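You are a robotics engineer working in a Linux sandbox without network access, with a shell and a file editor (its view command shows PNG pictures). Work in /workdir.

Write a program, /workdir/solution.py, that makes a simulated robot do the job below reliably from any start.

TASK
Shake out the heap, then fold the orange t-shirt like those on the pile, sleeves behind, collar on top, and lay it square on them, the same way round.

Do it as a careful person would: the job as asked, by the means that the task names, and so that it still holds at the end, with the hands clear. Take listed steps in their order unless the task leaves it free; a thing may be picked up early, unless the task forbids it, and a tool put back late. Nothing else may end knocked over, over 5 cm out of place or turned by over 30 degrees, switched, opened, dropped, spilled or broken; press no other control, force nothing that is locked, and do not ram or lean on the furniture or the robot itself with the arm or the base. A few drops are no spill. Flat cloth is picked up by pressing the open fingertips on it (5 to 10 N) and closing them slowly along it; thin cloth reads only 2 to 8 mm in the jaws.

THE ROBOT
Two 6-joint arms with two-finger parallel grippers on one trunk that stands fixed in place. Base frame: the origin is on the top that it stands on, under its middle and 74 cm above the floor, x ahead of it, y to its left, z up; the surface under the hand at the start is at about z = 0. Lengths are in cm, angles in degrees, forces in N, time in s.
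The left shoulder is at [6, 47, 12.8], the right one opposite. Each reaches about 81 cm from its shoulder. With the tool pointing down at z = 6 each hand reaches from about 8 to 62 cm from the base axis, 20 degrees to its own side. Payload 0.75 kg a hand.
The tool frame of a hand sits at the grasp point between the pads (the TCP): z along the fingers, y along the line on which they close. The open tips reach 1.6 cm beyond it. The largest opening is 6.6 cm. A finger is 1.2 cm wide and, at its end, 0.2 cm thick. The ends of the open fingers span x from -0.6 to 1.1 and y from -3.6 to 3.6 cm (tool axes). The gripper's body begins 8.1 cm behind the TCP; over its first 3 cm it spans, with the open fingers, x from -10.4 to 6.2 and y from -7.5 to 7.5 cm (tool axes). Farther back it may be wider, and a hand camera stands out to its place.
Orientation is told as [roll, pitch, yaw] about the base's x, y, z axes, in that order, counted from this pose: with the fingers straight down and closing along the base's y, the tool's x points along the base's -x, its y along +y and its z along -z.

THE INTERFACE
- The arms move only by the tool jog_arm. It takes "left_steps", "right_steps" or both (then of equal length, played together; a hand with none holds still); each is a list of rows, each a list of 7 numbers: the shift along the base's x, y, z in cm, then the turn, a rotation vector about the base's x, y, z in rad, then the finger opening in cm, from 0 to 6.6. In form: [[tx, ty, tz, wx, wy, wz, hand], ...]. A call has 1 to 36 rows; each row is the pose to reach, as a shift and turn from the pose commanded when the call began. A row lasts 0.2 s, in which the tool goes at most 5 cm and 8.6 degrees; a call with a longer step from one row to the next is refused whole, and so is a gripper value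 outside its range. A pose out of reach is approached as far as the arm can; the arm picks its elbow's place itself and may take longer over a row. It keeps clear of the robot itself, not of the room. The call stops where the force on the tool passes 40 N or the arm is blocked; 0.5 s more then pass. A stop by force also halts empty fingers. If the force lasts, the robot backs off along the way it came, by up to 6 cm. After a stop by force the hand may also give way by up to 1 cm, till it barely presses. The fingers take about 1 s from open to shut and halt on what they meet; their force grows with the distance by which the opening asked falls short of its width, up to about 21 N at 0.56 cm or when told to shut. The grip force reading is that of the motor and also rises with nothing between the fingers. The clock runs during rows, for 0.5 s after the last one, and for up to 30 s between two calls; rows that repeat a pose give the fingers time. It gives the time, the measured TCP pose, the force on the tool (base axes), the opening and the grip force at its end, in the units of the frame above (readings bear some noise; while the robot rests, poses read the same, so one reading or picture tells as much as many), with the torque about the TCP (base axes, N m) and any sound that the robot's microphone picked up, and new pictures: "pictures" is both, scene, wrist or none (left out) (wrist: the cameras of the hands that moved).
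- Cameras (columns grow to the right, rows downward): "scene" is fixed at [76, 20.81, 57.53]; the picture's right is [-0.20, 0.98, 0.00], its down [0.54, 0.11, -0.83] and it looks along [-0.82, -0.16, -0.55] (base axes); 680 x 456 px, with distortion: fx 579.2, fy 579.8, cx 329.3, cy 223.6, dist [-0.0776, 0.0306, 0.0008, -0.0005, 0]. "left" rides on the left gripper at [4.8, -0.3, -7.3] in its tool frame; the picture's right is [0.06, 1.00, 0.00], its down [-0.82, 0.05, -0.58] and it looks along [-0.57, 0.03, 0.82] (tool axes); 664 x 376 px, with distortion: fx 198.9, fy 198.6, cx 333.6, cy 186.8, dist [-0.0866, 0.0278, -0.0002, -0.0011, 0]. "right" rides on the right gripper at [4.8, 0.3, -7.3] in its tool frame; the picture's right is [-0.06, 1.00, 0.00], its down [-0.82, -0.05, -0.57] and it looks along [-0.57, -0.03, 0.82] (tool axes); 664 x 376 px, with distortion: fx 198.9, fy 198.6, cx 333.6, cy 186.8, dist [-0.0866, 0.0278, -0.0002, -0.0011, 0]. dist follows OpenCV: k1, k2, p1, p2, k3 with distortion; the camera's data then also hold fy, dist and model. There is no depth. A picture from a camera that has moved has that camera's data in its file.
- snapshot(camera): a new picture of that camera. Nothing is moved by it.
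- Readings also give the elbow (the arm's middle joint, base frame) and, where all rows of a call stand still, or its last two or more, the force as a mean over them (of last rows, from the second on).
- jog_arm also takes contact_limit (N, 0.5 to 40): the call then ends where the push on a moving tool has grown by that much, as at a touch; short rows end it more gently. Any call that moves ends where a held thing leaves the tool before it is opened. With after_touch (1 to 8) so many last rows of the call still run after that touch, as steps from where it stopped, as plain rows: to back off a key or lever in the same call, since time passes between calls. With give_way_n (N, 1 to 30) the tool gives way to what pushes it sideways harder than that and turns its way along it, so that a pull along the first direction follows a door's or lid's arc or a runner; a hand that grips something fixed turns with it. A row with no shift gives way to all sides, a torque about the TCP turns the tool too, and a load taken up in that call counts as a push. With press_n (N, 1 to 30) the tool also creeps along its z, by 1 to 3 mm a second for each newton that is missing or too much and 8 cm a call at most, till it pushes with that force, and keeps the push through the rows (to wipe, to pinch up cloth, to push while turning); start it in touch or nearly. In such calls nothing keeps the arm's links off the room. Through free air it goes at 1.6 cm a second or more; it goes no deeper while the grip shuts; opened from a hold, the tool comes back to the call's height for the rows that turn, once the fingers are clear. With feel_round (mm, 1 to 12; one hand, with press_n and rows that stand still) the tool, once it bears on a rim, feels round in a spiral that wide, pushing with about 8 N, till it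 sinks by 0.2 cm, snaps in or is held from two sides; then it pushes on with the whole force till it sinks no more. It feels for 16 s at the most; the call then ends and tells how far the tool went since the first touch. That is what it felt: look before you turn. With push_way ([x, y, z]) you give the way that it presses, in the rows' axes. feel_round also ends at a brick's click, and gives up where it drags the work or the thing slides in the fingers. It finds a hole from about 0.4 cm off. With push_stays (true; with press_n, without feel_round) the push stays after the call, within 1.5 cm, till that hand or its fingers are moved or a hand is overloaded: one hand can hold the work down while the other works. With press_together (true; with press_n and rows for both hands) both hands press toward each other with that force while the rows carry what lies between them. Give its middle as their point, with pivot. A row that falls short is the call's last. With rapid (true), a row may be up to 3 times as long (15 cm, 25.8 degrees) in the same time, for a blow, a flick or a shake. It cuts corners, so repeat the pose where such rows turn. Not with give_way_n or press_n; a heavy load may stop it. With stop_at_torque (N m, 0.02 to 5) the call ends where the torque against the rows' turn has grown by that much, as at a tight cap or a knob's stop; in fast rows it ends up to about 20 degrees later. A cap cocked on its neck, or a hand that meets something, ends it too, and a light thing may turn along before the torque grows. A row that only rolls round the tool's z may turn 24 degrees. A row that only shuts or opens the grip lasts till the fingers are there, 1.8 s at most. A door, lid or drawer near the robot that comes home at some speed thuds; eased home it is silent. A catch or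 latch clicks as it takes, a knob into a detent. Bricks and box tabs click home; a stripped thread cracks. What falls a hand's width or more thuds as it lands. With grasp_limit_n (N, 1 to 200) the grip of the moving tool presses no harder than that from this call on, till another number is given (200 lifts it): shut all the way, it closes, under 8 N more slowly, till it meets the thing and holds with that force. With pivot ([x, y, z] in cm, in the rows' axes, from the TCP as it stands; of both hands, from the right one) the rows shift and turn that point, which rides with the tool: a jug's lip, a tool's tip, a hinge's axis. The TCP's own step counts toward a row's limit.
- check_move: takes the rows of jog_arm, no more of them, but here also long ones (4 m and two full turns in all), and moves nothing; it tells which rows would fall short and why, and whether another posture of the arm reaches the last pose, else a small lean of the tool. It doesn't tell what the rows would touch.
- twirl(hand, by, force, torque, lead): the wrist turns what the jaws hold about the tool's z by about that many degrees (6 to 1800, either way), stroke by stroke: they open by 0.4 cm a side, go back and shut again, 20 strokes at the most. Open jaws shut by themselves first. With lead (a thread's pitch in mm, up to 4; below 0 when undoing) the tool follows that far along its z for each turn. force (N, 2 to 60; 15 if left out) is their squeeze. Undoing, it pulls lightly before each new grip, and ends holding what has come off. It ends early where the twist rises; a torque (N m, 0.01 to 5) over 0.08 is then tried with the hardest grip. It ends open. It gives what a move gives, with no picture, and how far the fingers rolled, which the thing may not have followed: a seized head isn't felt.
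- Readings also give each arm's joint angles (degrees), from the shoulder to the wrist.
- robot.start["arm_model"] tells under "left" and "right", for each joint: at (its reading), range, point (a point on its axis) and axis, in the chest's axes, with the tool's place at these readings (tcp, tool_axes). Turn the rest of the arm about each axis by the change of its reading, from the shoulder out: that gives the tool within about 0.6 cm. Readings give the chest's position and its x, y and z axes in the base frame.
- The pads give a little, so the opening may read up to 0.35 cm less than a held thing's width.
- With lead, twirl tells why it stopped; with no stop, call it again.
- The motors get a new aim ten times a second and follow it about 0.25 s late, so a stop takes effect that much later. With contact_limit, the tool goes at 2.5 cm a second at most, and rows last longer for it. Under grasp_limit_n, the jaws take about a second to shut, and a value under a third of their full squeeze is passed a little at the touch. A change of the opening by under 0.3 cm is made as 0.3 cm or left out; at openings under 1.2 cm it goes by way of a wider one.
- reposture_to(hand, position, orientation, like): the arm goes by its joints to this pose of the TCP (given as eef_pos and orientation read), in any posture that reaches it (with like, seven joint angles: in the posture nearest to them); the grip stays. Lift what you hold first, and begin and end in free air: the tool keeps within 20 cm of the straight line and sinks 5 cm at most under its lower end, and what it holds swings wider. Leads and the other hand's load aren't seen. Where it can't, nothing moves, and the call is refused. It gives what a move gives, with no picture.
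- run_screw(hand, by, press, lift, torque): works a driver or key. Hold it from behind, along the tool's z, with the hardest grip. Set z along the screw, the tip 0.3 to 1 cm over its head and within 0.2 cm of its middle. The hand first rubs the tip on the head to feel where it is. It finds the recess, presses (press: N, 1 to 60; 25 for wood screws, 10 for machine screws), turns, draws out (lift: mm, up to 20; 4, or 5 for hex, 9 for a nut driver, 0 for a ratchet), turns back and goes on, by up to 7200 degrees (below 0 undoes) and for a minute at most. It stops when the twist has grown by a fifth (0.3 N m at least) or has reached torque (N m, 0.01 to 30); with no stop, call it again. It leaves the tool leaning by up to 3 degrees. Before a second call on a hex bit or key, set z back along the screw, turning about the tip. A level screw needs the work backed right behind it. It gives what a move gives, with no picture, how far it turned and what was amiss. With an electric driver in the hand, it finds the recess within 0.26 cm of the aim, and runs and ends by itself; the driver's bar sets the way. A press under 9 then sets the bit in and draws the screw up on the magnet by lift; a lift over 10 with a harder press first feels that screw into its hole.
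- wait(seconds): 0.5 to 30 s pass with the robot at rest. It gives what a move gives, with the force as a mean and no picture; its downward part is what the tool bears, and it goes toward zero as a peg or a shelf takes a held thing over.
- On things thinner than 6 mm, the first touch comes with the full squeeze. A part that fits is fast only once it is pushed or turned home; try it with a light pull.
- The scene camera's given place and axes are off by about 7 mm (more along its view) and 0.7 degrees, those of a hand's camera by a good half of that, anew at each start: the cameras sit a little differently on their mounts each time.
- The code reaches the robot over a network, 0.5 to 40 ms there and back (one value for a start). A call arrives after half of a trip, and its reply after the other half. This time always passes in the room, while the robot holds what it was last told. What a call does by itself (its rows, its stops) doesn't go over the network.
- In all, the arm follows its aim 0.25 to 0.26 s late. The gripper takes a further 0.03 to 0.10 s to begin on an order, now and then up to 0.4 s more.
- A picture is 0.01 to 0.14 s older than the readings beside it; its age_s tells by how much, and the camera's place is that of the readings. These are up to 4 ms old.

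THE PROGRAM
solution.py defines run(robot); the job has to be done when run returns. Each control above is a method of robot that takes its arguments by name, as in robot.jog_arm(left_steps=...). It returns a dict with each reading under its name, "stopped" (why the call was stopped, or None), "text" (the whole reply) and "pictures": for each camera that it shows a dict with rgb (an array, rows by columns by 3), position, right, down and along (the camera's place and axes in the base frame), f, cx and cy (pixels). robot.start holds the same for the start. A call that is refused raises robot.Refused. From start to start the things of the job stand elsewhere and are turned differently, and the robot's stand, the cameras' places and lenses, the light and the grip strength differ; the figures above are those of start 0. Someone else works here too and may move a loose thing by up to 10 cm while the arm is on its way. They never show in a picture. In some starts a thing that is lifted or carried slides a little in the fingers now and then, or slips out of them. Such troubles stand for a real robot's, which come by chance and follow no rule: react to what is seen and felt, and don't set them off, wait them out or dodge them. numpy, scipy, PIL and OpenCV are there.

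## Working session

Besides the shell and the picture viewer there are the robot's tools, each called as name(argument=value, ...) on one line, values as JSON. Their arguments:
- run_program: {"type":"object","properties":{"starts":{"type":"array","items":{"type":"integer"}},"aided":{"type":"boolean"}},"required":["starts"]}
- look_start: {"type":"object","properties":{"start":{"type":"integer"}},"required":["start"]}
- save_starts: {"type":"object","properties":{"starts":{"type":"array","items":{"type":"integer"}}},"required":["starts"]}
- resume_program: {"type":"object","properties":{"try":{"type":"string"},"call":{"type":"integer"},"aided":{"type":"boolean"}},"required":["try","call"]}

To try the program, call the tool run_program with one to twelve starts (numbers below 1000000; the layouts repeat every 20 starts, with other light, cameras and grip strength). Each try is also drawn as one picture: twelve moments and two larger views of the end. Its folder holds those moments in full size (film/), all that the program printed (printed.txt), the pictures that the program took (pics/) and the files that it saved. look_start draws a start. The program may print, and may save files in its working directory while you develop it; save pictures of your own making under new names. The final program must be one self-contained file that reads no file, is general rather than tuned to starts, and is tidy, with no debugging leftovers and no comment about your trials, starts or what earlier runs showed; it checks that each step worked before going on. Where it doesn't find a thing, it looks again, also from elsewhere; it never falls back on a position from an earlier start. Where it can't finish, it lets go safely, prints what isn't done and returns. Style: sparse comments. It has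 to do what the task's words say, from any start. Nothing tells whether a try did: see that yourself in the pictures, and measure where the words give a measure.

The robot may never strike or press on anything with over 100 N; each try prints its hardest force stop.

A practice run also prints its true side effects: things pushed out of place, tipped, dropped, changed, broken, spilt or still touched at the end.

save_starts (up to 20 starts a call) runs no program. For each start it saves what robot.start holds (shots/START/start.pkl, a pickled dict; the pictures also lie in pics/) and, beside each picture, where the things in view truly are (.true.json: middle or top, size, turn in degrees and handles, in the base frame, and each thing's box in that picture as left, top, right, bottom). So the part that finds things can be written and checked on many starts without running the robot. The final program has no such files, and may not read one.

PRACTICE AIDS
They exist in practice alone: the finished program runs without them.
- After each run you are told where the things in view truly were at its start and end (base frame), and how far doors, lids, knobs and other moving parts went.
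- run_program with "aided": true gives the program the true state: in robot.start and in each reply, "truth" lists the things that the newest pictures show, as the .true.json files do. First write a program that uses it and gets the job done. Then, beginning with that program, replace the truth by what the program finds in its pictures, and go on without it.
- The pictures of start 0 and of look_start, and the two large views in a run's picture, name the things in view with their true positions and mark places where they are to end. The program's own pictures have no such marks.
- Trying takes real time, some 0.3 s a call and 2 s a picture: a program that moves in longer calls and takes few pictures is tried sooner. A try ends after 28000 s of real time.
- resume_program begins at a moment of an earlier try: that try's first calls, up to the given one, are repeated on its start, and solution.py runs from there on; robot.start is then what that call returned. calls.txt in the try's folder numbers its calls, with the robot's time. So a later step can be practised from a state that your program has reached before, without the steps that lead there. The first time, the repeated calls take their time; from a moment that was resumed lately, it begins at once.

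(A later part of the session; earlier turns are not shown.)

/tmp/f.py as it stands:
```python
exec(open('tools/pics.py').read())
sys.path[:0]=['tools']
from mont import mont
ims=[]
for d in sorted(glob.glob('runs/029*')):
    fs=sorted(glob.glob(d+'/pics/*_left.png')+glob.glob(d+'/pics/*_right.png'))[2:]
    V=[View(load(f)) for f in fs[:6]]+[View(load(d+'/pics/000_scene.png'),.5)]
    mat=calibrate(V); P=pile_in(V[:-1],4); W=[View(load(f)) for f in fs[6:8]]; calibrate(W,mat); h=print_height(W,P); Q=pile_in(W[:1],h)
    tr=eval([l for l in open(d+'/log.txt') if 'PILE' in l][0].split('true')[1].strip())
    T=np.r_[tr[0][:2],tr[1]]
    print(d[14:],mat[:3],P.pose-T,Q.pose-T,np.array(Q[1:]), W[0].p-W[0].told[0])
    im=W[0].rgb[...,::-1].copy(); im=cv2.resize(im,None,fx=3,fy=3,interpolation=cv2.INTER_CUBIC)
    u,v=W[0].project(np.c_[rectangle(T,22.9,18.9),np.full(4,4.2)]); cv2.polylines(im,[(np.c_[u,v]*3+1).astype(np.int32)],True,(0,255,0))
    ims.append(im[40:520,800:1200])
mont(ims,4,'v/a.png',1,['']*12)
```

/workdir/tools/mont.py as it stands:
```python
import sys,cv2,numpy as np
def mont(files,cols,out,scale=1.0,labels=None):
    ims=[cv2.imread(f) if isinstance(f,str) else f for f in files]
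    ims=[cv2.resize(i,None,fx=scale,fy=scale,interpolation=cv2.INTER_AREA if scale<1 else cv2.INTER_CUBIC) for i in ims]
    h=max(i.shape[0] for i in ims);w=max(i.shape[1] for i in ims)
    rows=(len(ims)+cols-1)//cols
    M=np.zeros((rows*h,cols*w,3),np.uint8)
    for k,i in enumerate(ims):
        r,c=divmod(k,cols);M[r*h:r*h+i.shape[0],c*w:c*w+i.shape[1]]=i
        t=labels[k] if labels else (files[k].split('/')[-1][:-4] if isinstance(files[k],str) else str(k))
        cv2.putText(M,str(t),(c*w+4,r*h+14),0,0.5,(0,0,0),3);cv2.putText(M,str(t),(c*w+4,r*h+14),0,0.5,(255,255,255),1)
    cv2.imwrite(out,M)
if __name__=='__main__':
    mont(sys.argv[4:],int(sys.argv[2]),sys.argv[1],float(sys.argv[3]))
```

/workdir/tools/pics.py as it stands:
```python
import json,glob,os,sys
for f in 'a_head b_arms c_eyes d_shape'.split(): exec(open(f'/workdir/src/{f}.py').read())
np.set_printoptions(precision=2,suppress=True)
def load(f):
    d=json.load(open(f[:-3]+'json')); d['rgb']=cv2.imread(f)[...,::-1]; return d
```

```bash
cd /workdir && cat src/a_head.py src/b_arms.py src/f_steps.py
```

```text
"""Shakes out the orange t-shirt, folds it and lays it on the pile of folded ones."""
import re
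from collections import namedtuple
from contextlib import suppress
from itertools import permutations

import cv2
import numpy as np
from scipy.optimize import least_squares
from scipy.spatial import cKDTree
from scipy.spatial.transform import Rotation

HANDS = ('left', 'right')
SIDE = {'left': 1, 'right': -1}
OTHER = {'left': 'right', 'right': 'left'}
UP = np.array([0.0, 0.0, 1.0])
LAST_START = 1100  # s on the robot's clock; no new attempt is begun later


class Trouble(Exception):
    """A step did not work; the job goes on from a new look."""


class Slip(Trouble):
    """The jaws do not hold the cloth."""


class Lost(Trouble):
    """No part of the shirt lies free on the table."""


# ---------------------------------------------------------------- geometry

def unit(degrees):
    return np.array([np.cos(np.radians(degrees)), np.sin(np.radians(degrees))])


def heading(d):
    return np.degrees(np.arctan2(d[1], d[0]))


def wrap(degrees, period=360):
    return (degrees + period / 2) % period - period / 2


def norm(v):
    return np.linalg.norm(v, axis=-1)


def at(xy, z):
    return np.array([xy[0], xy[1], z], float)


def place(pose, points):
    """From (along, across) of a pose (x, y, heading) to the base frame."""
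    points = np.asarray(points, float)
    return pose[:2] + points[..., :1] * unit(pose[2]) + points[..., 1:] * unit(pose[2] + 90)


def within(pose, xy):
    d = np.asarray(xy, float) - pose[:2]
    return np.stack([d @ unit(pose[2]), d @ unit(pose[2] + 90)], -1)


def rectangle(pose, length, width):
    return place(pose, np.array([[-1, -1], [1, -1], [1, 1], [-1, 1]]) * [length / 2, width / 2])


def resample(polygon, gap):
    p = np.r_[polygon, polygon[:1]]
    s = np.r_[0, np.cumsum(norm(np.diff(p, axis=0)))]
    t = np.arange(0, s[-1], gap)
    return np.c_[np.interp(t, s, p[:, 0]), np.interp(t, s, p[:, 1])]


# ---------------------------------------------------------------- arms

SHOULDER = {h: np.array([6, 47 * SIDE[h], 12.8]) for h in HANDS}
UPPER_ARM, FOREARM, WRIST, LONGEST = 30.59, 30.0, 19.97, 76.0
FINGERS_DOWN = np.diag([-1.0, 1.0, -1.0])
GRIPPER_BODY = np.array([[x, y, z] for x, y in ((-10.4, -3.5), (-10.4, 3.5), (6.2, -3.5), (6.2, 3.5),
                                                (-3, -7.5), (-3, 7.5), (3, -7.5), (3, 7.5)) for z in (-8.1, -12)])
TILTS = Rotation.from_rotvec([[0, 0, 0]] + [[*(np.radians(m) * unit(a)), 0] for m in range(2, 102, 2)
                                            for a in range(0, 360, 15)]).as_matrix()
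Way = namedtuple('Way', 'position rotation opening rows', defaults=(None, None, None, 1))


def tool(yaw, lean=0):
    """Jaws level and across the direction yaw, the fingers leaning forward along it."""
    return Rotation.from_euler('ZY', [yaw, -lean], degrees=True).as_matrix() @ FINGERS_DOWN


def azimuth(hand, p):
    return heading(np.asarray(p)[:2] - SHOULDER[hand][:2])


def turn_between(A, B):
    return Rotation.from_matrix(B @ A.T).as_rotvec()


def blend(a, b, share):
    turn = Rotation.from_rotvec(turn_between(a.rotation, b.rotation) * share).as_matrix()
    return Way(a.position + (b.position - a.position) * share, turn @ a.rotation,
               a.opening + (b.opening - a.opening) * share)


def subdivide(stages, step, turn):
    """Rows of at most this step and turn through stages that each hold a Way for every moving hand."""
    rows = stages[:1]
    for a, b in zip(stages, stages[1:]):
        n = max(max(norm(b[h].position - a[h].position) / step, b[h].rows,
                    np.degrees(norm(turn_between(a[h].rotation, b[h].rotation))) / turn) for h in b)
        n = int(np.ceil(n - 1e-6))
        rows += [{h: blend(a[h], b[h], i / n) for h in b} for i in range(1, n + 1)]
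    return rows


class Arm:
    """The joints of one arm. They stand off their readings by offsets that the hand's camera reveals."""

    def __init__(self, hand):
        self.side, self.shoulder, self.offsets = SIDE[hand], SHOULDER[hand], np.zeros(6)

    def joints(self, p, R):
        w = p - WRIST * R[..., 2] - self.shoulder
        swing = np.arctan2(w[..., 1], w[..., 0])
        bend = np.arccos(np.clip((norm(w) ** 2 - UPPER_ARM ** 2 - FOREARM ** 2) / (2 * UPPER_ARM * FOREARM), -1, 1))
        rise = np.arctan2(norm(w[..., :2]), w[..., 2])
        rise -= np.arctan2(FOREARM * np.sin(bend), UPPER_ARM + FOREARM * np.cos(bend))
        M = Rotation.from_euler('ZY', np.stack([swing, rise + bend], -1)).inv().as_matrix() @ R
        twist, roll = np.arctan2(M[..., 1, 2], M[..., 0, 2]), np.arctan2(M[..., 2, 1], -M[..., 2, 0])
        return np.degrees(np.stack([swing, rise, bend, twist, np.arccos(np.clip(M[..., 2, 2], -1, 1)), roll], -1))

    def pose(self, q):
        upper, fore = Rotation.from_euler('ZY', [[q[0], q[1]], [q[0], q[1] + q[2]]], degrees=True).as_matrix()
        R = fore @ Rotation.from_euler('ZYZ', q[3:], degrees=True).as_matrix()
        return self.shoulder + UPPER_ARM * upper[:, 2] + FOREARM * fore[:, 2] + WRIST * R[:, 2], R

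    def as_true(self, p, R):
        return self.pose(self.joints(p, R) + self.offsets)

    def as_read(self, p, R):
        return self.pose(self.joints(p, R) - self.offsets)

    def can_take(self, p, R, margin=0.0, partner=None):
        """Which of the rotations R the arm can take at p, keeping to its side of a partner hand."""
        swing, rise, bend, twist, pitch, roll = (self.joints(p, R) - self.offsets).T
        good = (swing * self.side > margin - 75) & (rise < 77) & (bend > 22 + 6 * margin) & (bend < 158)
        good &= (np.abs(twist) < 100) & (pitch > 13) & (pitch < 120 - 2 * margin) & (np.abs(roll) < 165 - 10 * margin)
        if partner is not None:
            gap = (partner - p) * [1, 1, 0]
            good &= (gap @ R @ GRIPPER_BODY.T).max(1) < norm(gap) * (norm(gap) / 2 - 0.5 - 0.5 * min(margin, 1))
        return good

    def nearest_rotation(self, p, R, partner=None):
        """R, leant as little as lets the arm reach p with room to spare; more is spared up high."""
        spare = np.clip((p[2] - 8) / 8, 0, 2.6)
        if self.can_take(p, R[None], spare, partner)[0]:
            return R
        tilted = R @ TILTS
        for margin in (spare, spare / 2, 0):
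            good = self.can_take(p, tilted, margin, partner)
            if good.any():
                return tilted[good.argmax()]
        raise Trouble('a pose is out of reach')

    def halfway(self, a, b):
        """A stop between two Ways, if the wrist has to roll the long way round."""
        first, last = self.joints(*a[:2]), self.joints(*b[:2])
        if abs(last[5] - first[5]) > 150:
            return blend(a, b, 0.5)._replace(rotation=self.pose((first + last) / 2)[1])


class Arms:
    """Moves the hands by their true poses."""

    def __init__(self, robot):
        self.robot, self.reading = robot, robot.start
        self.arm = {h: Arm(h) for h in HANDS}
        self.opening = {h: min(6.6, self.width(h)) if self.width(h) > 2.4 else 0.0 for h in HANDS}

    def read(self, hand):
        turn = Rotation.from_euler('xyz', self.reading[hand + '_orientation'], degrees=True)
        return np.array(self.reading[hand + '_eef_pos'], float), turn.as_matrix() @ FINGERS_DOWN

    def position(self, hand):
        return self.arm[hand].as_true(*self.read(hand))[0]

    def width(self, hand):
        return self.reading[hand + '_gripper_width']

    def plan(self, ways, step, turn):
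        """The rows, as the robot reads poses, with the tools leant where the reach asks for it."""
        stages = [{h: Way(*self.arm[h].as_true(*self.read(h)), self.opening[h]) for h in ways}]
        for k in range(max(map(len, ways.values()))):
            last, stage = stages[-1], {}
            for h, way in ways.items():
                goal = way[k] if k < len(way) else Way()
                stage[h] = Way(*(old if new is None else new for old, new in zip(last[h], goal)))
                stage[h] = stage[h]._replace(position=np.array(stage[h].position, float))
            halves = {h: self.arm[h].halfway(last[h], stage[h]) for h in ways}
            if any(halves.values()):
                stages.append({h: halves[h] or blend(last[h], stage[h], 0.5) for h in ways})
            stages.append(stage)
        rows = []
        for row in subdivide(stages, 0.96 * step, 0.92 * turn)[1:]:
            rows.append({})
            for h, (p, R, opening, _) in row.items():
                if norm(p - stages[0][h].position) > 0.01:
                    R = self.arm[h].nearest_rotation(p, R, row[OTHER[h]].position if len(row) == 2 else None)
                rows[-1][h] = Way(*self.arm[h].as_read(p, R), opening)
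        return rows

    def play(self, rows, step, turn, options):
        """Runs rows till one falls short; gives those that are left."""
        start = {h: Way(*self.read(h), self.opening[h]) for h in rows[0]}
        rows = subdivide([start] + rows, step, turn)[1:]
        while rows:
            part, rows = rows[:36], rows[36:]
            steps = {h + '_steps': [[*map(float, r[h].position - start[h].position),
                                     *map(float, turn_between(start[h].rotation, r[h].rotation)),
                                     float(np.clip(r[h].opening, 0, 6.6))] for r in part] for h in start}
            try:
                self.reading = self.robot.jog_arm(**steps, **options)
            except self.robot.Refused as refusal:
                raise Trouble(str(refusal))
            start = part[-1]
            self.opening.update({h: way.opening for h, way in start.items()})
            if self.reading['stopped']:
                raise (Slip if 'left the tool' in self.reading['stopped'] else Trouble)(self.reading['stopped'])
            short = re.search(r'out of reach.*?row (\d+)', self.reading['text'])
            if short:
                rest = part[int(short.group(1)):] + rows
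                return rest[min(2, len(rest) - 1):]

    def move(self, ways, step=4.7, **options):
        """Takes each hand through its list of Ways."""
        turn = 25 if options.get('rapid') else 8.5
        rows = self.plan(ways, step, turn)
        for _ in range(4):
            rows = self.play(rows, step, turn, options)
            if not rows:
                return self.reading
        raise Trouble('a pose is out of reach')

    def shift(self, shifts, **options):
        return self.move({h: [Way(self.position(h) + d)] for h, d in shifts.items()}, **options)

    def reposture(self, hand, position):
        """Frees an arm that its rows no longer move, by way of its joints."""
        with suppress(self.robot.Refused):
            self.reading = self.robot.reposture_to(hand=hand, position=list(map(float, position)), orientation=[0, 0, 0])


# ---------------------------------------------------------------- opening the shirt out

def distance_to_segment(xy, ends):
    d = ends[1] - ends[0]
    share = np.clip((xy - ends[0]) @ d / (d @ d + 1e-9), 0, 1)
    return norm(xy - ends[0] - share * d)


def tip_near(found, xy):
    return min(found, key=lambda tip: norm(tip.point - xy) + tip.angle / 25)


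class Opener(Hands):
    """Takes the shirt up by ever better points, at last by its sleeves and its hem, till it lies flat, face down."""

    def __init__(self, robot):
        super().__init__(robot)
        self.taken = []
        self.chance = np.random.default_rng(0)

    def free_tips(self, mask):
        room = np.array([self.pile.length, self.pile.width]) / 2 + 3.5
        return [tip for tip in tips(mask) if (np.abs(within(self.pile.pose, tip.point)) > room).any()]

    def whim(self):
        """Varies the choice of holds more and more, so that no poor hold is taken for ever."""
        return self.chance.normal() * np.clip(len(self.taken) - 3, 0, 8) / 8

    def take_tip(self, mask, held):
        """Shakes the shirt out by the sharpest tip that lies far from where it was last held."""
        def worth(tip):
            return (0 if held is None else distance_to_segment(tip.point, held)) - tip.angle / 5 + 4 * self.whim()

        for tip in sorted(self.free_tips(mask), key=worth, reverse=True):
            xy = tip.point + 1.8 * tip.inward
            options = [(self.stance(h, xy, heading(tip.inward), period=180, strict=0.3), h) for h in HANDS]
            options = [option for option in options if option[0]]
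            if options:
                touch, hand = min(options, key=lambda option: option[0].cost + norm(xy - SHOULDER[option[1]][:2]))
                self.taken.append('tip')
                return self.shake_out(hand, touch)
        raise Lost('no tip of the shirt is within reach')

    def pairs(self, sight, pose, score, held):
        """Kinds of hold with their two tips, the most promising first."""
        found, size = self.free_tips(sight.mask), area(sight.mask)
        if self.taken[-2:] != ['hem'] * 2 or (sight.face_up and score > 0.6):
            for a, b in hems(sight.mask):
                if score < 0.45 or within(pose, (a.point + b.point) / 2)[0] < -13:
                    yield 'hem', a, b
            if found and held is not None and self.taken[-1] == 'hem' and size > 950:
                yield 'hem', *(tip_near(found, xy) for xy in held)
        sharp = [tip for tip in found if tip.angle < 150]
        if sharp and self.taken[-2:] != ['sleeves'] * 2 and self.taken[-1] != 'tip' and score > 0.32 and size > 600:
            cuffs = place(pose, [[9, 22], [9, -22]])
            a, b = (tip_near(sharp, cuff) for cuff in cuffs)
            off, length = norm(cuffs - [a.point, b.point]).max(), norm(a.point - b.point)
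            if (off < 6 and length > 34) or (score > 0.45 and off < 10 and length > 31):
                yield 'sleeves', a, b
        if found and held is not None and self.taken[-4:] != ['far'] * 4 and (size > 480 or self.taken[-1] == 'tip'):
            ends = [tip_near(found, xy) for xy in held]
            found.sort(key=lambda tip: tip.angle / 12 - distance_to_segment(tip.point, held) + 3 * self.whim())
            for far in found[:3]:
                for end in sorted(ends, key=lambda tip: norm(tip.point - far.point)):
                    if norm(end.point - far.point) > 21:
                        yield 'far', far, end

    def open_further(self, sight, pose, score, held):
        """Takes the shirt up and lays it down once more; gives the points at which it was let go."""
        for kind, a, b in self.pairs(sight, pose, score, held) if self.taken else ():
            inset = 2.2 if kind == 'hem' else 1.8
            touches = self.facing(a.point + inset * a.inward, b.point + inset * b.inward, 1.0 if kind == 'hem' else 0.5)
            if touches:
                self.taken.append(kind)
                left, right = touches['left'].point, touches['right'].point
                lies_beyond = (points(sight.mask).mean(0) - right) @ unit(heading(left - right) - 90) > 0
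                return self.spread(touches, outward=lies_beyond == sight.face_up, face_down=kind == 'hem')
        return self.take_tip(sight.mask, held)

    def open_out(self):
        held = None
        while self.arms.reading['t'] < LAST_START:
            self.make_room()
            sight = self.survey()
            pose, score = match_pattern(sight.mask)
            missing, extra = flaws(sight.mask, pose)
            placed = abs(wrap(pose[2], 180)) < 20 and abs(pose[0] - 35) < 7 and abs(pose[1] - self.lane) < 6
            slack = 6 * min(self.taken.count('hem'), 4)
            flat = missing < 32 + slack and extra < 15 and area(sight.mask) > 1240 - 2 * slack
            if self.taken and placed and flat and not sight.face_up:
                return sight.mask, pose
            held = self.open_further(sight, pose, score, held)
        raise Trouble('the shirt could not be spread out flat')
```

```bash
cd /workdir && cat src/c_eyes.py src/d_shape.py src/y_dev.py src/z1.py src/z2.py src/z3.py; cat tools/build.sh; ls tools; ls
```

```text
# ---------------------------------------------------------------- cameras

def square(n):
    return np.ones((n, n), np.uint8)


def grow(mask, kernel):
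    return cv2.dilate(mask.astype(np.uint8), kernel) > 0


def shrink(mask, kernel):
    return cv2.erode(mask.astype(np.uint8), kernel) > 0


def large_parts(mask, least):
    _, labels, stats, _ = cv2.connectedComponentsWithStats(mask.astype(np.uint8))
    return (stats[:, cv2.CC_STAT_AREA] > least)[labels] & mask


class View:
    """A picture with its colour classes and a camera pose that can be corrected."""

    def __init__(self, picture, arm=None, tool_pose=None):
        self.arm, self.tool_pose = arm, tool_pose
        self.rgb = np.ascontiguousarray(picture['rgb'])
        axes = np.array([picture['right'], picture['down'], picture['along']], float).T
        self.told = np.array(picture['position'], float), Rotation.from_matrix(axes).as_matrix()
        self.correct(np.zeros(6))
        self.K = np.array([[picture['f'], 0, picture['cx']], [0, picture.get('fy', picture['f']), picture['cy']], [0, 0, 1.0]])
        self.dist = np.array(picture.get('dist', [0] * 5), float)
        colour = cv2.GaussianBlur(self.rgb.astype(np.float32), (0, 0), 0.7)
        hue, sat, val = cv2.split(cv2.cvtColor(colour, cv2.COLOR_RGB2HSV))
        dark = (val < 40) | ((val < 75) & (sat < 0.35))
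        blue = (hue > 198) & (hue < 232) & (sat > 0.22) & ~dark
        table = (hue > 33) & (hue < 62) & (sat > 0.2) & (sat < 0.62) & (val > 70)
        self.orange = (hue > 10) & (hue < 31.5) & (sat > 0.52) & ~dark
        self.white = (sat < 0.3) & (val > 130) & ((hue < 100) | (sat < 0.12))
        grey = dark | (((val < 56) | ((sat < 0.66) & (val < 72)) | ((sat < 0.4) & (val < 125))) & ~blue & ~table)
        self.clear = ~grow(large_parts(grow(shrink(grey, square(3)), square(3)), 1500), square(13))
        blueness = (colour[..., 2] + 2) / (colour[..., 0] + colour[..., 2] + 4)
        self.rim = self.mat_rim(large_parts(blue, 400), table, self.orange | dark, blueness)

    def expected(self):
        """The camera's pose by the readings and by what is known of its arm's offsets."""
        if not self.arm:
            return self.told
        p, R = self.arm.as_true(*self.tool_pose)
        turn = R @ self.tool_pose[1].T
        return p + turn @ (self.told[0] - self.tool_pose[0]), turn @ self.told[1]

    def correct(self, error, pose=None):
        p, R = pose or self.expected()
        self.p, self.R = p + error[3:], Rotation.from_rotvec(error[:3]).as_matrix() @ R

    def mat_rim(self, mat, table, other, tone):
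        """Rays, in the camera's axes, to the border between the mat and the table."""
        near = grow(mat, square(11))
        if (near & table).sum() < 50:
            return np.zeros((0, 3))
        level = (np.median(tone[mat]) + np.median(tone[near & table])) / 2
        inner = (tone > level) & near
        edge = inner & ~shrink(inner, square(3)) & ~grow(other, square(7))
        edge &= grow(shrink(mat, square(3)), square(7)) & grow(shrink(table, square(3)), square(7))
        v, u = np.nonzero(edge)
        if len(u) < 20:
            return np.zeros((0, 3))
        pick = np.linspace(0, len(u) - 1, min(len(u), 300)).astype(int)
        u, v = u[pick], v[pick]
        slope = np.stack([g[v, u] for g in np.gradient(tone)[::-1]], 1)
        offset = slope * ((level - tone[v, u]) / (norm(slope) ** 2 + 1e-6))[:, None]
        pixels = np.c_[u, v] + np.clip(offset, -1.5, 1.5)
        xy = cv2.undistortPointsIter(pixels.reshape(-1, 1, 2), self.K, self.dist, None, None, (3, 30, 1e-6))
        rays = np.c_[xy.reshape(-1, 2), np.ones(len(u))]
        return rays / norm(rays)[:, None]

    def project(self, points):
        q = (points - self.p) @ self.R
        depth = np.maximum(q[..., 2], 1e-3)
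        x, y = q[..., 0] / depth, q[..., 1] / depth
        r2 = np.minimum(x * x + y * y, 25)
        k1, k2, p1, p2, k3 = self.dist
        radial = 1 + r2 * (k1 + r2 * (k2 + r2 * k3))
        u = self.K[0, 0] * (x * radial + 2 * p1 * x * y + p2 * (r2 + 2 * x * x)) + self.K[0, 2]
        v = self.K[1, 1] * (y * radial + p1 * (r2 + 2 * y * y) + 2 * p2 * x * y) + self.K[1, 2]
        return np.clip(u, -1e4, 1e4).astype(np.float32), np.clip(v, -1e4, 1e4).astype(np.float32)


def rim_error(view, mat):
    """Angle from each rim ray to the nearest side of the mat (x, y, heading, length, width)."""
    corners = np.c_[rectangle(mat, *mat[3:]), np.zeros(4)] - view.p
    normals = np.cross(np.roll(corners, -1, 0), corners)
    return (view.rim @ view.R.T @ (normals / norm(normals)[:, None]).T).min(1)


def calibrate(views, mat=None, doubt=0.8):
    """Corrects the cameras' poses by the mat's rim; a mat that isn't given is found as well."""
    known = mat is not None
    if not known:
        rim = []
        for view in views:
            rays = view.rim @ view.R.T
            rays = rays[rays[:, 2] < -0.4]
            rim.append((view.p - rays * (view.p[2] / rays[:, 2:]))[:, :2])
        rim = np.concatenate(rim)
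        if len(rim) < 200:
            raise Trouble('the mat is not in view')
        low, high = np.percentile(rim, [4, 96], 0)
        mat = np.r_[(low + high) / 2, 0, high - low]
    doubts = [np.repeat([np.radians(doubt if view.arm else 0.5), 0.5], 3) for view in views]
    prior = np.r_[np.full(5, 1e10 if known else 1e-2), np.concatenate(doubts) ** -2.0]
    poses = {view: view.expected() for view in views}
    first = np.r_[mat, np.zeros(6 * len(views))]
    x = first.copy()

    def error(view, y):
        view.correct(y[5:], poses[view])
        return rim_error(view, y[:5])

    for scale in [0.06] * 4 + [0.02] * 4 + [0.006] * 3 + [0.002] * 3:
        H, g = np.diag(prior), prior * (x - first)
        for i, view in enumerate(views):
            k = np.r_[0:5, 5 + 6 * i:11 + 6 * i]
            r = error(view, x[k])
            J = np.array([error(view, x[k] + d) - r for d in np.eye(11) * 1e-5]).T * 1e5
            weight = 0.2 / min(scale, 0.006) ** 2 / (1 + (r / scale) ** 2) ** 2
            H[np.ix_(k, k)] += J.T @ (J * weight[:, None])
            g[k] += J.T @ (weight * r)
        x -= np.linalg.solve(H, g)
    for view, found in zip(views, x[5:].reshape(-1, 6)):
        view.correct(found)
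    return x[:5]


def fit_offsets(arm, views):
    """Gives an arm the joint offsets that best explain the corrected poses of its camera."""
    def misfit(offsets):
        arm.offsets = offsets
        poses = [(view, *view.expected()) for view in views if view.arm is arm]
        errors = [np.r_[(p - view.p) / 0.3, np.degrees(turn_between(R, view.R)) / 0.4] for view, p, R in poses]
        return np.concatenate(errors + [offsets / [1.2, 0.7, 0.7, 5, 3, 3]])

    arm.offsets = least_squares(misfit, arm.offsets + 0.1).x


# ---------------------------------------------------------------- the table from above

CELL = 0.2
GX, GY = np.meshgrid(np.arange(72, -2, -CELL), np.arange(62, -44, -CELL), indexing='ij')
Block = namedtuple('Block', 'pose length width height')


def to_xy(cells):
    return np.array([GX[0, 0], GY[0, 0]]) - np.asarray(cells, float)[..., ::-1] * CELL


def to_cells(xy):
    return ((np.array([GX[0, 0], GY[0, 0]]) - xy) / CELL)[..., ::-1]


def disc(radius):
    n = 2 * round(radius / CELL) + 1
    return cv2.getStructuringElement(cv2.MORPH_ELLIPSE, (n, n))


def filled(polygon):
    mask = np.zeros(GX.shape, np.uint8)
    cv2.fillPoly(mask, [np.round(to_cells(polygon) * 8).astype(np.int32)], 1, shift=3)
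    return mask > 0


def area(mask):
    return mask.sum() * CELL ** 2


def points(mask):
    return np.c_[GX[mask], GY[mask]]


def outline(mask, gap=0.5):
    """Counter-clockwise points round the largest part of a mask."""
    contour = max(cv2.findContours(mask.astype(np.uint8), cv2.RETR_EXTERNAL, cv2.CHAIN_APPROX_NONE)[0], key=len)
    xy = to_xy(contour[:, 0])
    return resample(np.mean([np.roll(xy, k, 0) for k in range(-2, 3)], 0), gap)


def parts(mask):
    """The larger parts of a mask with their holes filled, largest first."""
    contours = cv2.findContours(mask.astype(np.uint8), cv2.RETR_EXTERNAL, cv2.CHAIN_APPROX_NONE)[0]
    found = [filled(to_xy(c[:, 0])) for c in contours if cv2.contourArea(c) * CELL ** 2 > 50]
    return sorted(found, key=area, reverse=True)


def warp(view, z):
    layers = np.dstack([view.orange, view.white, view.clear]).astype(np.float32)
    return cv2.remap(layers, *view.project(np.dstack([GX, GY, np.full_like(GX, z)])), cv2.INTER_LINEAR)


def hidden_by(view, pile, z):
    foot = rectangle(pile.pose, pile.length + 2.5, pile.width + 3)
    top = view.p[:2] + (foot - view.p[:2]) * (view.p[2] - z) / (view.p[2] - pile.height)
    return filled(cv2.convexHull(np.r_[foot, top].astype(np.float32))[:, 0])


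def from_above(views, z, pile=None):
    """The orange things on the plane z and the white print, from the steepest views."""
    total, shares = np.zeros(GX.shape), np.zeros(GX.shape + (2,))
    for view in views:
        layers = warp(view, z)
        seen = layers[..., 2] > 0.99
        if pile:
            seen &= ~hidden_by(view, pile, z)
        height = view.p[2] - z
        steep = height ** 2 / (height ** 2 + (GX - view.p[0]) ** 2 + (GY - view.p[1]) ** 2)
        inside = cv2.distanceTransform(seen.astype(np.uint8), cv2.DIST_L2, 3)
        weight = np.minimum(inside / 10, 1) * steep ** 6 / height ** 2
        total += weight
        shares += layers[..., :2] * weight[..., None]
    orange, white = np.moveaxis(shares, 2, 0) / np.maximum(total, 1e-15)
    cloth = grow(shrink(orange > 0.5, disc(0.3)), disc(0.3))
    cloth |= (orange + white > 0.5) & shrink(grow(cloth, disc(4)), disc(4))
    cloth = shrink(grow(cloth, disc(0.3)), disc(0.3))
    return parts(cloth), white > 0.4


def block_round(mask, angle, height):
    """The least rectangle round a mask, headed as near to the given angle as can be."""
    centre, sides, found = cv2.minAreaRect(outline(mask).astype(np.float32))
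    turned = angle + wrap(found - angle, 90)
    length, width = sides if abs(wrap(turned - found, 180)) < 45 else sides[::-1]
    return Block(np.r_[centre, wrap(turned)], length, width, height)


def fill_of(mask, block):
    return area(mask) / (block.length * block.width)


def pile_in(views, height, angle=None):
    """The pile, if in view: the orange rectangle with a print on it, headed about angle, else away from the print."""
    things, white = from_above(views, height)
    found = []
    for thing in things:
        for core in parts(shrink(thing, disc(4))):
            top = thing & grow(core, disc(5.5))
            mark = white & shrink(top, disc(0.6))
            if area(mark) > 8 and area(top) < 680:
                away = heading(points(top).mean(0) - points(mark).mean(0))
                block = block_round(top, away if angle is None else angle, height)
                found.append((fill_of(top, block), block))
    fill, pile = max(found, key=lambda f: f[0], default=(0, None))
    return pile if fill > 0.78 else None


def print_height(views, pile):
    """The height at which two views see the pile's print at the same place."""
    top = filled(rectangle(pile.pose, pile.length - 3, pile.width - 5))
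    marks = [(warp(view, pile.height)[..., 1] > 0.4) & top for view in views]
    if min(map(area, marks)) < 8:
        return pile.height
    spots = [points(mark).mean(0) for mark in marks]
    slopes = [(view.p[:2] - spot) / (view.p[2] - pile.height) for view, spot in zip(views, spots)]
    d = slopes[0] - slopes[1]
    return pile.height + np.clip((spots[1] - spots[0]) @ d / (d @ d), -3, 3)


# ---------------------------------------------------------------- the shirt's shape

# Neck, collar, shoulder, cuff (two corners), armpit and hem, as (toward the collar, across).
HALF_PATTERN = np.array([[21, 0], [21.8, 4.7], [16.3, 12.5], [10.5, 23], [3.8, 18.3], [4.8, 14.8], [-21.8, 14.8]])
# What must be covered before folding: the sleeves' ends and the hem's corners may be turned in.
HALF_CORE = np.array([[19, 0], [20, 4.7], [15.2, 11.5], [11, 14.5], [4, 13], [-16, 13], [-19.5, 9]])
PATTERN, CORE = (np.r_[half, half[:0:-1] * [1, -1]] for half in (HALF_PATTERN, HALF_CORE))


def match_pattern(mask):
    """The pose in which the flat shirt's outline best fits round the mask, and how well (1: wholly)."""
    coarse = cv2.resize(mask.astype(np.float32), None, fx=0.25, fy=0.25, interpolation=cv2.INTER_AREA)
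    cell, r = 4 * CELL, 40
    best = (-np.inf, None)
    for angle in range(0, 360, 4):
        shape = np.zeros((2 * r + 1, 2 * r + 1), np.uint8)
        corners = r - place(np.array([0, 0, angle]), PATTERN)[:, ::-1] / cell
        cv2.fillPoly(shape, [np.round(corners * 8).astype(np.int32)], 255, cv2.LINE_AA, 3)
        shape = shape.astype(np.float32) / 255
        soft = cv2.GaussianBlur(shape, (0, 0), 1.5)
        edges = -cv2.Laplacian(soft, cv2.CV_32F)
        kernel = edges / (edges * shape).sum() + np.minimum(2 * soft, 1) * cell ** 2 / 500
        scores = cv2.filter2D(coarse, -1, kernel, borderType=cv2.BORDER_CONSTANT) - area(mask) / 500
        _, score, _, where = cv2.minMaxLoc(scores)
        if score > best[0]:
            best = score, np.r_[to_xy(np.array(where) * 4 + 1.5), angle]
    score, pose = best
    model = resample(PATTERN, 0.25)
    normals = (np.roll(model, -1, 0) - np.roll(model, 1, 0))[:, ::-1] * [1, -1]
    normals /= norm(normals)[:, None]
    tree, seen = cKDTree(model), outline(mask, 1.0)
    for _ in range(6):
        q = within(pose, seen)
        distance, i = tree.query(q)
        n, weight = normals[i], 1 / (1 + (distance / 1.5) ** 2) ** 2
        J = np.c_[n, q[:, 0] * n[:, 1] - q[:, 1] * n[:, 0]]
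        e = np.linalg.solve(J.T @ (J * weight[:, None]) + np.diag([0.5, 0.5, 50]), J.T @ (weight * ((q - model[i]) * n).sum(1)))
        pose = np.r_[place(pose, e[:2]), wrap(pose[2] + np.degrees(e[2]))]
    return pose, score


Tip = namedtuple('Tip', 'point inward angle')


def tips(mask):
    """The corners of a mask's outline, and plain points of its edges between them."""
    o = outline(mask)
    before, after = np.roll(o, 8, 0) - o, np.roll(o, -8, 0) - o
    angle = (heading(before.T) - heading(after.T)) % 360
    found, free = [], angle < 200
    for i in np.argsort(angle):
        if free[i]:
            found.append(Tip(o[i], unit(heading(after[i]) + angle[i] / 2), angle[i]))
            free[(i + np.arange(-9, 10)) % len(o)] = False
    return found


def flaws(mask, pose):
    """The area that the flat shirt would cover and doesn't (the collar's counts more), and the area beyond it."""
    bare = within(pose, points(filled(place(pose, CORE)) & ~mask))
    missing = np.where((bare[:, 0] > 10) & (np.abs(bare[:, 1]) < 8), 4, 1).sum() * CELL ** 2
    return missing, area(mask & ~grow(filled(place(pose, PATTERN)), disc(2.5)))


def hems(mask):
    """The corners of straight edges that are as long as the hem and have square sides."""
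    found, rim = [tip for tip in tips(mask) if tip.angle < 130], outline(mask)
    for a, b in permutations(found, 2):
        length = norm(b.point - a.point)
        if 25 < length < 32:
            pose = np.r_[(a.point + b.point) / 2, heading(b.point - a.point) + 90]
            along, across = within(pose, rim).T
            edge, sides = (np.abs(across) < length / 2 - 4) & (along < 18), (along > 4) & (along < 17)
            if edge.any() and sides.any() and along.min() > -2.5 and np.abs(along[edge]).max() < 3.2 \
                    and np.abs(np.abs(across[sides]) - length / 2 - 0.7).max() < 2.7:
                yield a, b


def extent(mask, pose, axis, where):
    """The least and the greatest reach of a mask along one axis of a pose, at a place on the other axis."""
    q = within(pose, points(mask))
    line = q[np.abs(q[:, 1 - axis] - where) < 0.8, axis]
    if not len(line):
        raise Trouble('the shirt does not lie as it should')
    return np.percentile(line, [0.5, 99.5])


# ================================================================ development only
import time, pickle, os
_log = open('log.txt', 'a')
def log(*a): print(*a, file=_log, flush=True)
np.set_printoptions(precision=1, suppress=True)

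class Proxy:
    def __init__(s, robot):
        s.r, s.start, s.Refused, s.calls, s.t0, s.tr = robot, robot.start, robot.Refused, 0, time.time(), {}
        s.note(robot.start)
    def note(s, res):
        for t in res.get('truth') or []:
            s.tr[t['name'] + (str(round(t['centre'][2])) if 'folded' in t['name'] else '')] = t
    def jog_arm(s, **kw):
        import sys
        f = sys._getframe(2)
        while f.f_code.co_name in ('move', 'shift', 'abreast', 'play', 'take_end'): f = f.f_back
        s.calls += 1
        try: res = s.r.jog_arm(**kw)
        except s.Refused as e: log('REFUSED', f.f_code.co_name, e); raise
        s.note(res)
        hs = [h for h in HANDS if h + '_steps' in kw]
        log('#%d [%s] t=%.1f r=%.0f n=%d' % (s.calls, f.f_code.co_name, res['t'], time.time() - s.t0, len(kw[hs[0] + '_steps'])), ' | '.join('%s %s %s F%s w%s' % (h[0], np.array(res[h + '_eef_pos']), np.round(res[h + '_orientation']).astype(int), np.round(res[h + '_ft_force']).astype(int), res[h + '_gripper_width']) for h in hs))
        for l in res['text'].split('\n'):
            if not l.startswith(('t:', 'left_', 'right_', 'chest', 'left joints allow', 'right joints allow', 'stops so far')): log('      >', l)
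        return res
    def reposture_to(s, **kw):
        s.calls += 1; log('REPOSTURE', kw); return s.r.reposture_to(**kw)
    def snapshot(s, **kw):
        s.calls += 1; return s.r.snapshot(**kw)
    def snap(s, tag='', cam='scene'):
        res = s.r.snapshot(camera=cam); s.calls += 1; s.note(res)
        cv2.imwrite('s%03d_%s.png' % (s.calls, tag), res['pictures'][cam]['rgb'][..., ::-1])
    def shirt(s):
        return s.tr.get('orange t-shirt')

def mosaic(views, z, pile=None):
    total = np.zeros(GX.shape); acc = np.zeros(GX.shape + (3,))
    for v in views:
        im = cv2.remap(np.dstack([v.rgb, v.clear]).astype(np.float32), *v.project(np.dstack([GX, GY, np.full_like(GX, z)])), cv2.INTER_LINEAR)
        seen = im[..., 3] > .99
        if pile: seen &= ~hidden_by(v, pile, z)
        h = v.p[2] - z; steep = h * h / (h * h + (GX - v.p[0]) ** 2 + (GY - v.p[1]) ** 2)
        w = np.minimum(cv2.distanceTransform(seen.astype(np.uint8), cv2.DIST_L2, 3) / 10, 1) * steep ** 6 / h ** 2
        total += w; acc += im[..., :3] * w[..., None]
    return np.clip(acc / np.maximum(total, 1e-15)[..., None], 0, 255).astype(np.uint8)[..., ::-1].copy()

_from_above = from_above
LAST = {}
def from_above(views, z, pile=None):
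    LAST.update(views=views, z=z, pile=pile)
    return _from_above(views, z, pile)

class Dev(Folder):
    def __init__(s, robot):
        s.px = Proxy(robot); super().__init__(s.px); s.name = None
    def dump(s):
        if s.name: pickle.dump(s.data, open(s.name + '.pkl', 'wb'))
    def survey(s, z=0.6):
        sight = super().survey(z); t = s.px.shirt()
        s.name = 'o%03d' % s.px.calls
        cv2.imwrite(s.name + '.png', mosaic(LAST['views'], LAST['z'], LAST['pile']))
        pose, score = match_pattern(sight.mask) if z < .7 else (np.zeros(3), 0)
        s.data = dict(mask=sight.mask, print=sight.face_up, pose=pose, score=score, truth=t, mat=s.mat, pile=tuple(s.pile), lane=s.lane, marks=[])
        s.dump(); b = block_round(sight.mask, 0, 0)
        log('SURVEY', s.name, 'area %.0f up %d' % (area(sight.mask), sight.face_up), *(('score %.2f' % score, pose, 'flaws %.0f %.0f' % flaws(sight.mask, pose)) if z < .7 else (b.pose, np.array(b[1:3]), 'fill %.2f' % fill_of(sight.mask, b))), t and (t['lies_open'], t['top_z']))
        return sight
    def set_down(s, touches, *a, **k):
        if s.name and touches and all(touches.values()):
            s.data['marks'] += [(h, t.point, t.rotation[:2, 1]) for h, t in touches.items()]; s.dump()
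        return super().set_down(touches, *a, **k)
    def find_pile(s):
        r = super().find_pile()
        t = max([t for t in s.px.tr.values() if 'folded' in t['name']], key=lambda t: t['centre'][2], default=None)
        log('PILE', s.pile.pose, np.array(s.pile[1:]), 'true', t and (t['centre'], t['yaw'] + 90))
        cv2.imwrite('q%03d.png' % s.px.calls, mosaic(LAST['views'], LAST['z']))
        return r
    def misfit(s):
        r = None
        try: r = super().misfit(); return r
        finally:
            cv2.imwrite('q%03d.png' % s.px.calls, mosaic(LAST['views'], LAST['z']))
            s.px.snap('laid'); log('LAID', r and (r[0], round(r[1], 1), r[2].pose), s.px.shirt())
    def print_shows(s):
        r = super().print_shows(); cv2.imwrite('w%03d.png' % s.px.calls, mosaic(LAST['views'], LAST['z'], LAST['pile'])); log('WATCH', r); return r
    def put_down(s):
        import sys
        log('TROUBLE', repr(sys.exc_info()[1])); s.px.snap('trouble'); super().put_down()
    def open_further(s, *a):
        r = super().open_further(*a); log('STEP', len(s.taken), s.taken[-1]); return r
    def find_places(s):
        super().find_places(); log('PLACES', s.mat, s.arms.arm['left'].offsets, s.arms.arm['right'].offsets, s.pile)
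    def fold_edge(s, mask, pose, *a):
        log('FOLD', np.array(a, float)); return super().fold_edge(mask, pose, *a)
LAST_START = 520
def inspect(job):
    try:
        views = job.look_at(job.pile.pose[:2]); cv2.imwrite('e_top.png', mosaic(views, 6.0)); cv2.imwrite('e_raw.png', views[0].rgb[..., ::-1])
        views = job.look({'left': at(place(job.pile.pose, [-4, -17]), 14)}, -70, 25); cv2.imwrite('e_side.png', views[0].rgb[..., ::-1])
        job.arms.move({'left': [Way(at(job.arms.position('left'), 24))]})
    except Exception as e: log('INSPECT', repr(e))
def run(robot):
    job = Dev(robot)
    try: job.work()
    except Exception:
        import traceback; log('CRASH', traceback.format_exc()); print('CRASH')
    inspect(job); job.px.snap('end'); log('END', job.px.shirt())
def run(robot):
    job = Dev(robot)
    job.mat = np.array([42.43, -7.62, 0.45, 48.24, 55.29]); job.pile = Block(np.array([34.4, 35, -18.8]), 22.2, 18.4, 3.6); job.lane = -4.17
    job.stack(*job.ready_packet(*job.find_packet(180)))
    job.arms.move({h: job.parked(h) for h in HANDS}); job.px.snap('end')
def run(robot):
    job = Dev(robot); job.find_places(); out = []
    y = job.mat[1]
    P = [(20,14,0,0,30),(45,14,0,0,24),(35,14,-90,0,22),(35,14,-90,30,22),(50,13,-70,30,20),(22,14,-60,10,20),(24,20,-130,20,22),(40,20,-150,0,22),(45,15,-30,30,20),(30,20,30,0,22),(32,14,-86,50,40),(30,14,0,0,32)]
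    for x,dy,yaw,lean,z in P:
        try: r = job.arms.move({h: [Way((x, y+dy*SIDE[h], z), tool(yaw*SIDE[h], lean), 6.6)] for h in HANDS}, pictures='wrist')
        except Trouble as e: log(e); continue
        for h in HANDS: out.append((h, r['pictures'][h], r[h+'_joint angles'], job.arms.position(h), job.arms.rotation(h)))
    pickle.dump((job.mat, out, robot.start['arm_model']), open('cal.pkl', 'wb'))
#!/bin/bash
cd /workdir; cat src/[a-x]_*.py > solution.py; [ -n "$1" ] && cat src/y_dev.py src/$1.py >> solution.py; python3 -c "import ast;ast.parse(open('solution.py').read())"
after.py
build.sh
cal1.py
col.py
data.py
ends.py
fake.py
fit1.py
folds.py
grid.py
kin.py
kin2.py
laid.py
last.sh
mont.py
orth.py
pics.py
pinches.py
seq.py
sides.py
steps.sh
three.py
dev
pics
runs
shots
solution.py
src
start0
tools
v
```

```bash
cd /workdir && ls runs | tail -30; for f in folds ends three sides laid after pinches; do echo "== $f"; cat tools/$f.py; done; cat tools/steps.sh
```

```text
034_start3
034_start5
035_start10
035_start16
035_start19
035_start5
036_start0
036_start1
036_start12
036_start13
036_start16
036_start2
036_start3
036_start4
036_start6
036_start7
036_start8
036_start9
037_start10
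037_start11
037_start14
037_start15
037_start17
037_start18
037_start19
037_start23
037_start24
037_start33
037_start36
037_start5
== folds
# usage: folds.py RUN starts scale : per fold attempt: flat, strip, packet, ready packet, laid
exec(open('/workdir/tools/data.py').read())
ims=[];n=[]
for k in sys.argv[2].split(','):
    d='runs/%s_start%s'%(sys.argv[1],k); L=[l.strip() for l in open(d+'/log.txt')]; seq=[]; last=None; lastcall=0; on=False; out=[]
    for l in L:
        m=re.match(r'#(\d+)',l)
        if m: lastcall=int(m.group(1))
        if l.startswith('SURVEY'):
            last=l.split()[1]
            if on: seq.append(last)
        if l.startswith('FOLD'):
            if not on: seq=[last]; on=True; nf=0
            nf=len(seq)
        if l.startswith('LAID') and on: out.append([seq[0]]+seq[nf:nf+2]+[seq[-1] if len(seq)>nf+2 else None,'q%03d'%lastcall]); on=False
        if l.startswith('TROUBLE') and on: out.append(([seq[0]]+seq[nf:nf+2]+[seq[-1] if len(seq)>nf+2 else None]+[None]*3)[:5]); on=False
    for row in out:
        for f in row:
            if not f: ims.append(np.zeros((10,10,3),np.uint8)); n.append(''); continue
            im=cv2.imread(f'{d}/{f}.png')
            if f[0]=='o':
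                D=pickle.load(open(f'{d}/{f}.pkl','rb')); y0=int(to_cells(np.array([0,D['lane']]))[0]); c=lambda p: tuple(int(v) for v in np.round(to_cells(np.array(p[:2],float))))
                for m in D['marks']: cv2.line(im,c(m[1]-2*m[2]),c(m[1]+2*m[2]),(255,255,255) if m[0]=='left' else (255,255,0),2)
                ims.append(im[45:320,y0-125:y0+125]); n.append('%s %s z%s'%(k,f,D['truth'] and D['truth']['top_z']))
            else: ims.append(im[75:350,110:360]); n.append(k+' '+f)
mont(ims,int(os.environ.get('C',10)),'v/a.png',float(sys.argv[3]),n)
== ends
import sys,cv2,glob
sys.path[:0]=['tools']
from mont import mont
ims=[];n=[]; ks=sys.argv[2].split(',')
for k in ks:
    ims.append(cv2.resize(cv2.imread(f'runs/{sys.argv[1]}_start{k}/e_raw.png')[20:230,230:440][::-1,::-1],None,fx=1.5,fy=1.5,interpolation=cv2.INTER_CUBIC)); n.append(f'{k} raw')
for k in ks:
    ims.append(cv2.resize(cv2.imread(f'runs/{sys.argv[1]}_start{k}/e_side.png')[70:290,180:480][::-1,::-1],None,fx=1.05,fy=1.05)); n.append(f'{k} side')
for k in ks:
    f=sorted(glob.glob(f'runs/{sys.argv[1]}_start{k}/s*_laid.png'))[-1]
    ims.append(cv2.resize(cv2.imread(f)[80:456,150:526],None,fx=.84,fy=.84)); n.append(f'{k} scene')
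mont(ims,len(ks),'v/b.png',1,n)
== three
# usage: three.py RUN:start:flat:strip:packet ...
exec(open('/workdir/tools/data.py').read())
L=[a.split(':') for a in sys.argv[1:]]
ims=[];n=[]
for j in (2,3,4):
  for r in L:
    d='runs/%s_start%s/o%03d'%(r[0],r[1],int(r[j])); im=cv2.imread(d+'.png'); D=pickle.load(open(d+'.pkl','rb')); c=points(D['mask']).mean(0); y0=int(to_cells(c)[0])
    im=im[55:325,y0-95:y0+95] if j<4 else im[int(to_cells(c)[1])-80:int(to_cells(c)[1])+80,y0-95:y0+95]
    g=cv2.cvtColor(im,cv2.COLOR_BGR2LAB); g[...,0]=cv2.createCLAHE(2.5,(3,3)).apply(g[...,0]); ims.append(cv2.cvtColor(g,cv2.COLOR_LAB2BGR)); n.append('%s/%s'%tuple(r[:2]))
mont(ims,len(L),'v/b.png',1.25,n)
== sides
# usage: sides.py RUN:start:first:count ...  (surveys with marks)
exec(open('/workdir/tools/data.py').read())
ims=[];n=[]
for a in sys.argv[1:]:
    r,k,c,m=a.split(':'); fs=[f for f in sorted(glob.glob(f'runs/{r}_start{k}/o[0-9]*.pkl')) if int(f[-7:-4])>=int(c)][:int(m)]
    for f in fs:
        D=pickle.load(open(f,'rb')); im=cv2.imread(f[:-3]+'png'); c=lambda p: tuple(int(v) for v in np.round(to_cells(np.array(p[:2],float))))
        g=cv2.cvtColor(im,cv2.COLOR_BGR2LAB); g[...,0]=cv2.createCLAHE(2.5,(6,6)).apply(g[...,0]); im=cv2.cvtColor(g,cv2.COLOR_LAB2BGR)
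        for mk in D['marks']: cv2.line(im,c(mk[1]-2*mk[2]),c(mk[1]+2*mk[2]),(255,255,255) if mk[0]=='left' else (255,255,0),2)
        y0=c([0,D['lane']])[0]; ims.append(im[55:325,y0-105:y0+105]); n.append(f'{r[1:]}/{k} {f[-7:-4]}')
mont(ims,int(os.environ.get('C',12)),'v/b.png',float(os.environ.get('S',.78)),n)
== laid
# usage: laid.py RUN : true corners of the laid shirt in the true pile's frame
exec(open('/workdir/tools/data.py').read())
np.set_printoptions(precision=1,suppress=True,linewidth=200)
for d in sorted(glob.glob('/workdir/runs/%s_*'%sys.argv[1]),key=lambda s:int(s.split('start')[1])):
    P=None; pk=None
    for l in open(d+'/log.txt'):
        if l.startswith('PILE') and 'true (' in l:
            c,y=eval(l.split('true ')[1]); P=np.r_[c[:2],y]
        if l.startswith('SURVEY') and 'fill' in l: pk=l.split('] [')[1].split(']')[0]
        if l.startswith('LAID') and "{'name" in l:
            T=eval(l[l.index("{'name"):])
            q=within(P,np.array(T['corners'])[:,:2]); q=q[np.argsort(np.arctan2(q[:,1],q[:,0]))]
            print(d.split('start')[1].rjust(3),'packet',pk,'hd',P[2],'c',within(P,T['centre'][:2]),'neck',within(P,T['neck'][:2]),T['neck'][2],'corn',*q,'top',T['top_z'], l[5:l.index("{'name")][:60] if len(sys.argv)>2 else '')
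== after
# usage: after.py RUN kind : surveys that follow a step of that kind
exec(open('/workdir/tools/data.py').read())
ims=[];n=[]
for d in sorted(glob.glob('runs/%s_*'%sys.argv[1]),key=lambda s:int(s.split('start')[1])):
    L=[l for l in open(d+'/log.txt') if l.startswith(('STEP','SURVEY','FOLD'))]
    for i,l in enumerate(L[:-1]):
        if l.startswith('STEP') and l.split()[-1]==sys.argv[2] and L[i+1].startswith('SURVEY'):
            s=L[i+1].split(); D=pickle.load(open(f'{d}/{s[1]}.pkl','rb')); im=cv2.imread(f'{d}/{s[1]}.png')
            ok=any(x.startswith('FOLD') for x in L[i+2:i+4]); sm=i+2<len(L) and L[i+2].startswith('SURVEY')
            cv2.polylines(im,[np.round(to_cells(place(D['pose'],CORE))).astype(np.int32)],True,(0,255,0) if ok else (0,0,255))
            y0=int(to_cells(np.array([0,D['lane']]))[0]); ims.append(im[35:320,y0-140:y0+140]); n.append('%s %s a%s f%.0f%s'%(d.split('start')[1],s[1][1:],s[3],flaws(D['mask'],D['pose'])[0],' sm'*sm))
mont(ims,8,'v/a.png',float(sys.argv[3]),n)
== pinches
exec(open('/workdir/tools/data.py').read())
np.set_printoptions(precision=1,suppress=True,linewidth=200)
rows=[]
for d in sorted(sum([glob.glob('/workdir/runs/%s_*'%p) for p in sys.argv[1].split()],[])):
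    A={h:Arm(h) for h in HANDS}; C=[]
    for l in open(d+'/log.txt'):
        if l.startswith('PLACES'):
            v=re.findall(r'\[([^\]]*)\]',l); A['left'].offsets=np.array(v[1].split(),float); A['right'].offsets=np.array(v[2].split(),float)
        m=re.match(r'#(\d+) \[(\w+)\] t=([\d.]+) r=\d+ n=(\d+)',l)
        if m:
            H={}
            for h,p,o,F,w in re.findall(r'([lr]) \[([^\]]*)\] \[([^\]]*)\] F\[([^\]]*)\] w([-\d.]+)',l):
                h={'l':'left','r':'right'}[h]; R=Rotation.from_euler('xyz',np.array(o.split(),float),degrees=True).as_matrix()@FINGERS_DOWN
                P,Q=A[h].as_true(np.array(p.split(),float),R); H[h]=(P+1.6*Q[:,2],np.array(F.split(),float),float(w),Q)
            C.append((int(m.group(1)),m.group(2),float(m.group(3)),int(m.group(4)),H))
    for i,c in enumerate(C[:-2]):
        if c[1]=='pinch' and c[3]==8 and C[i-1][1]=='set_down':
            j=i
            while C[j+1][3]==8 and C[j+1][1]=='pinch': j+=1
            for h in c[4]:
                rows.append((d.split('/')[-1],c[0],h[0],len(c[4]),C[i-1][4][h][0][2],C[j][4][h][0][2],C[j][4][h][1][2],C[j+1][4][h][2],c[2]-C[i-1][2],C[j][4][h][0][:2],np.degrees(np.arcsin(c[4][h][3][2,1]))))
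ok=[r for r in rows if r[7]>.07]; bad=[r for r in rows if r[7]<=.07]
print(len(ok),len(bad))
for n,i in (('z before',4),('z after',5),('F',6),('dt',8),('tilt',10)): print(n,np.percentile([r[i] for r in ok],[1,5,25,50,75,95,99]))
for r in bad: print(r[0],r[1],r[2],r[3],'z %.1f -> %.1f F %.0f w %.2f dt %.1f'%r[4:9],r[9],'tilt %.0f'%r[10])
#!/bin/bash
cd /workdir; for d in $(ls -d runs/$1_* | sort -t t -k3 -n); do echo -n "${d##*start}: "; grep -E '^(STEP|TROUBLE|LAID|WATCH True|FOLD|CRASH)' $d/log.txt | awk '{ if ($1=="STEP") printf "%s ", $3; else if ($1=="TROUBLE") {s=$0; sub(/TROUBLE /,"",s); sub(/the (shirt|pile) /,"",s); printf "<%s> ", substr(s,1,52)} else if ($1=="FOLD") printf "f"; else printf " %s ", $1}'; echo; done
```

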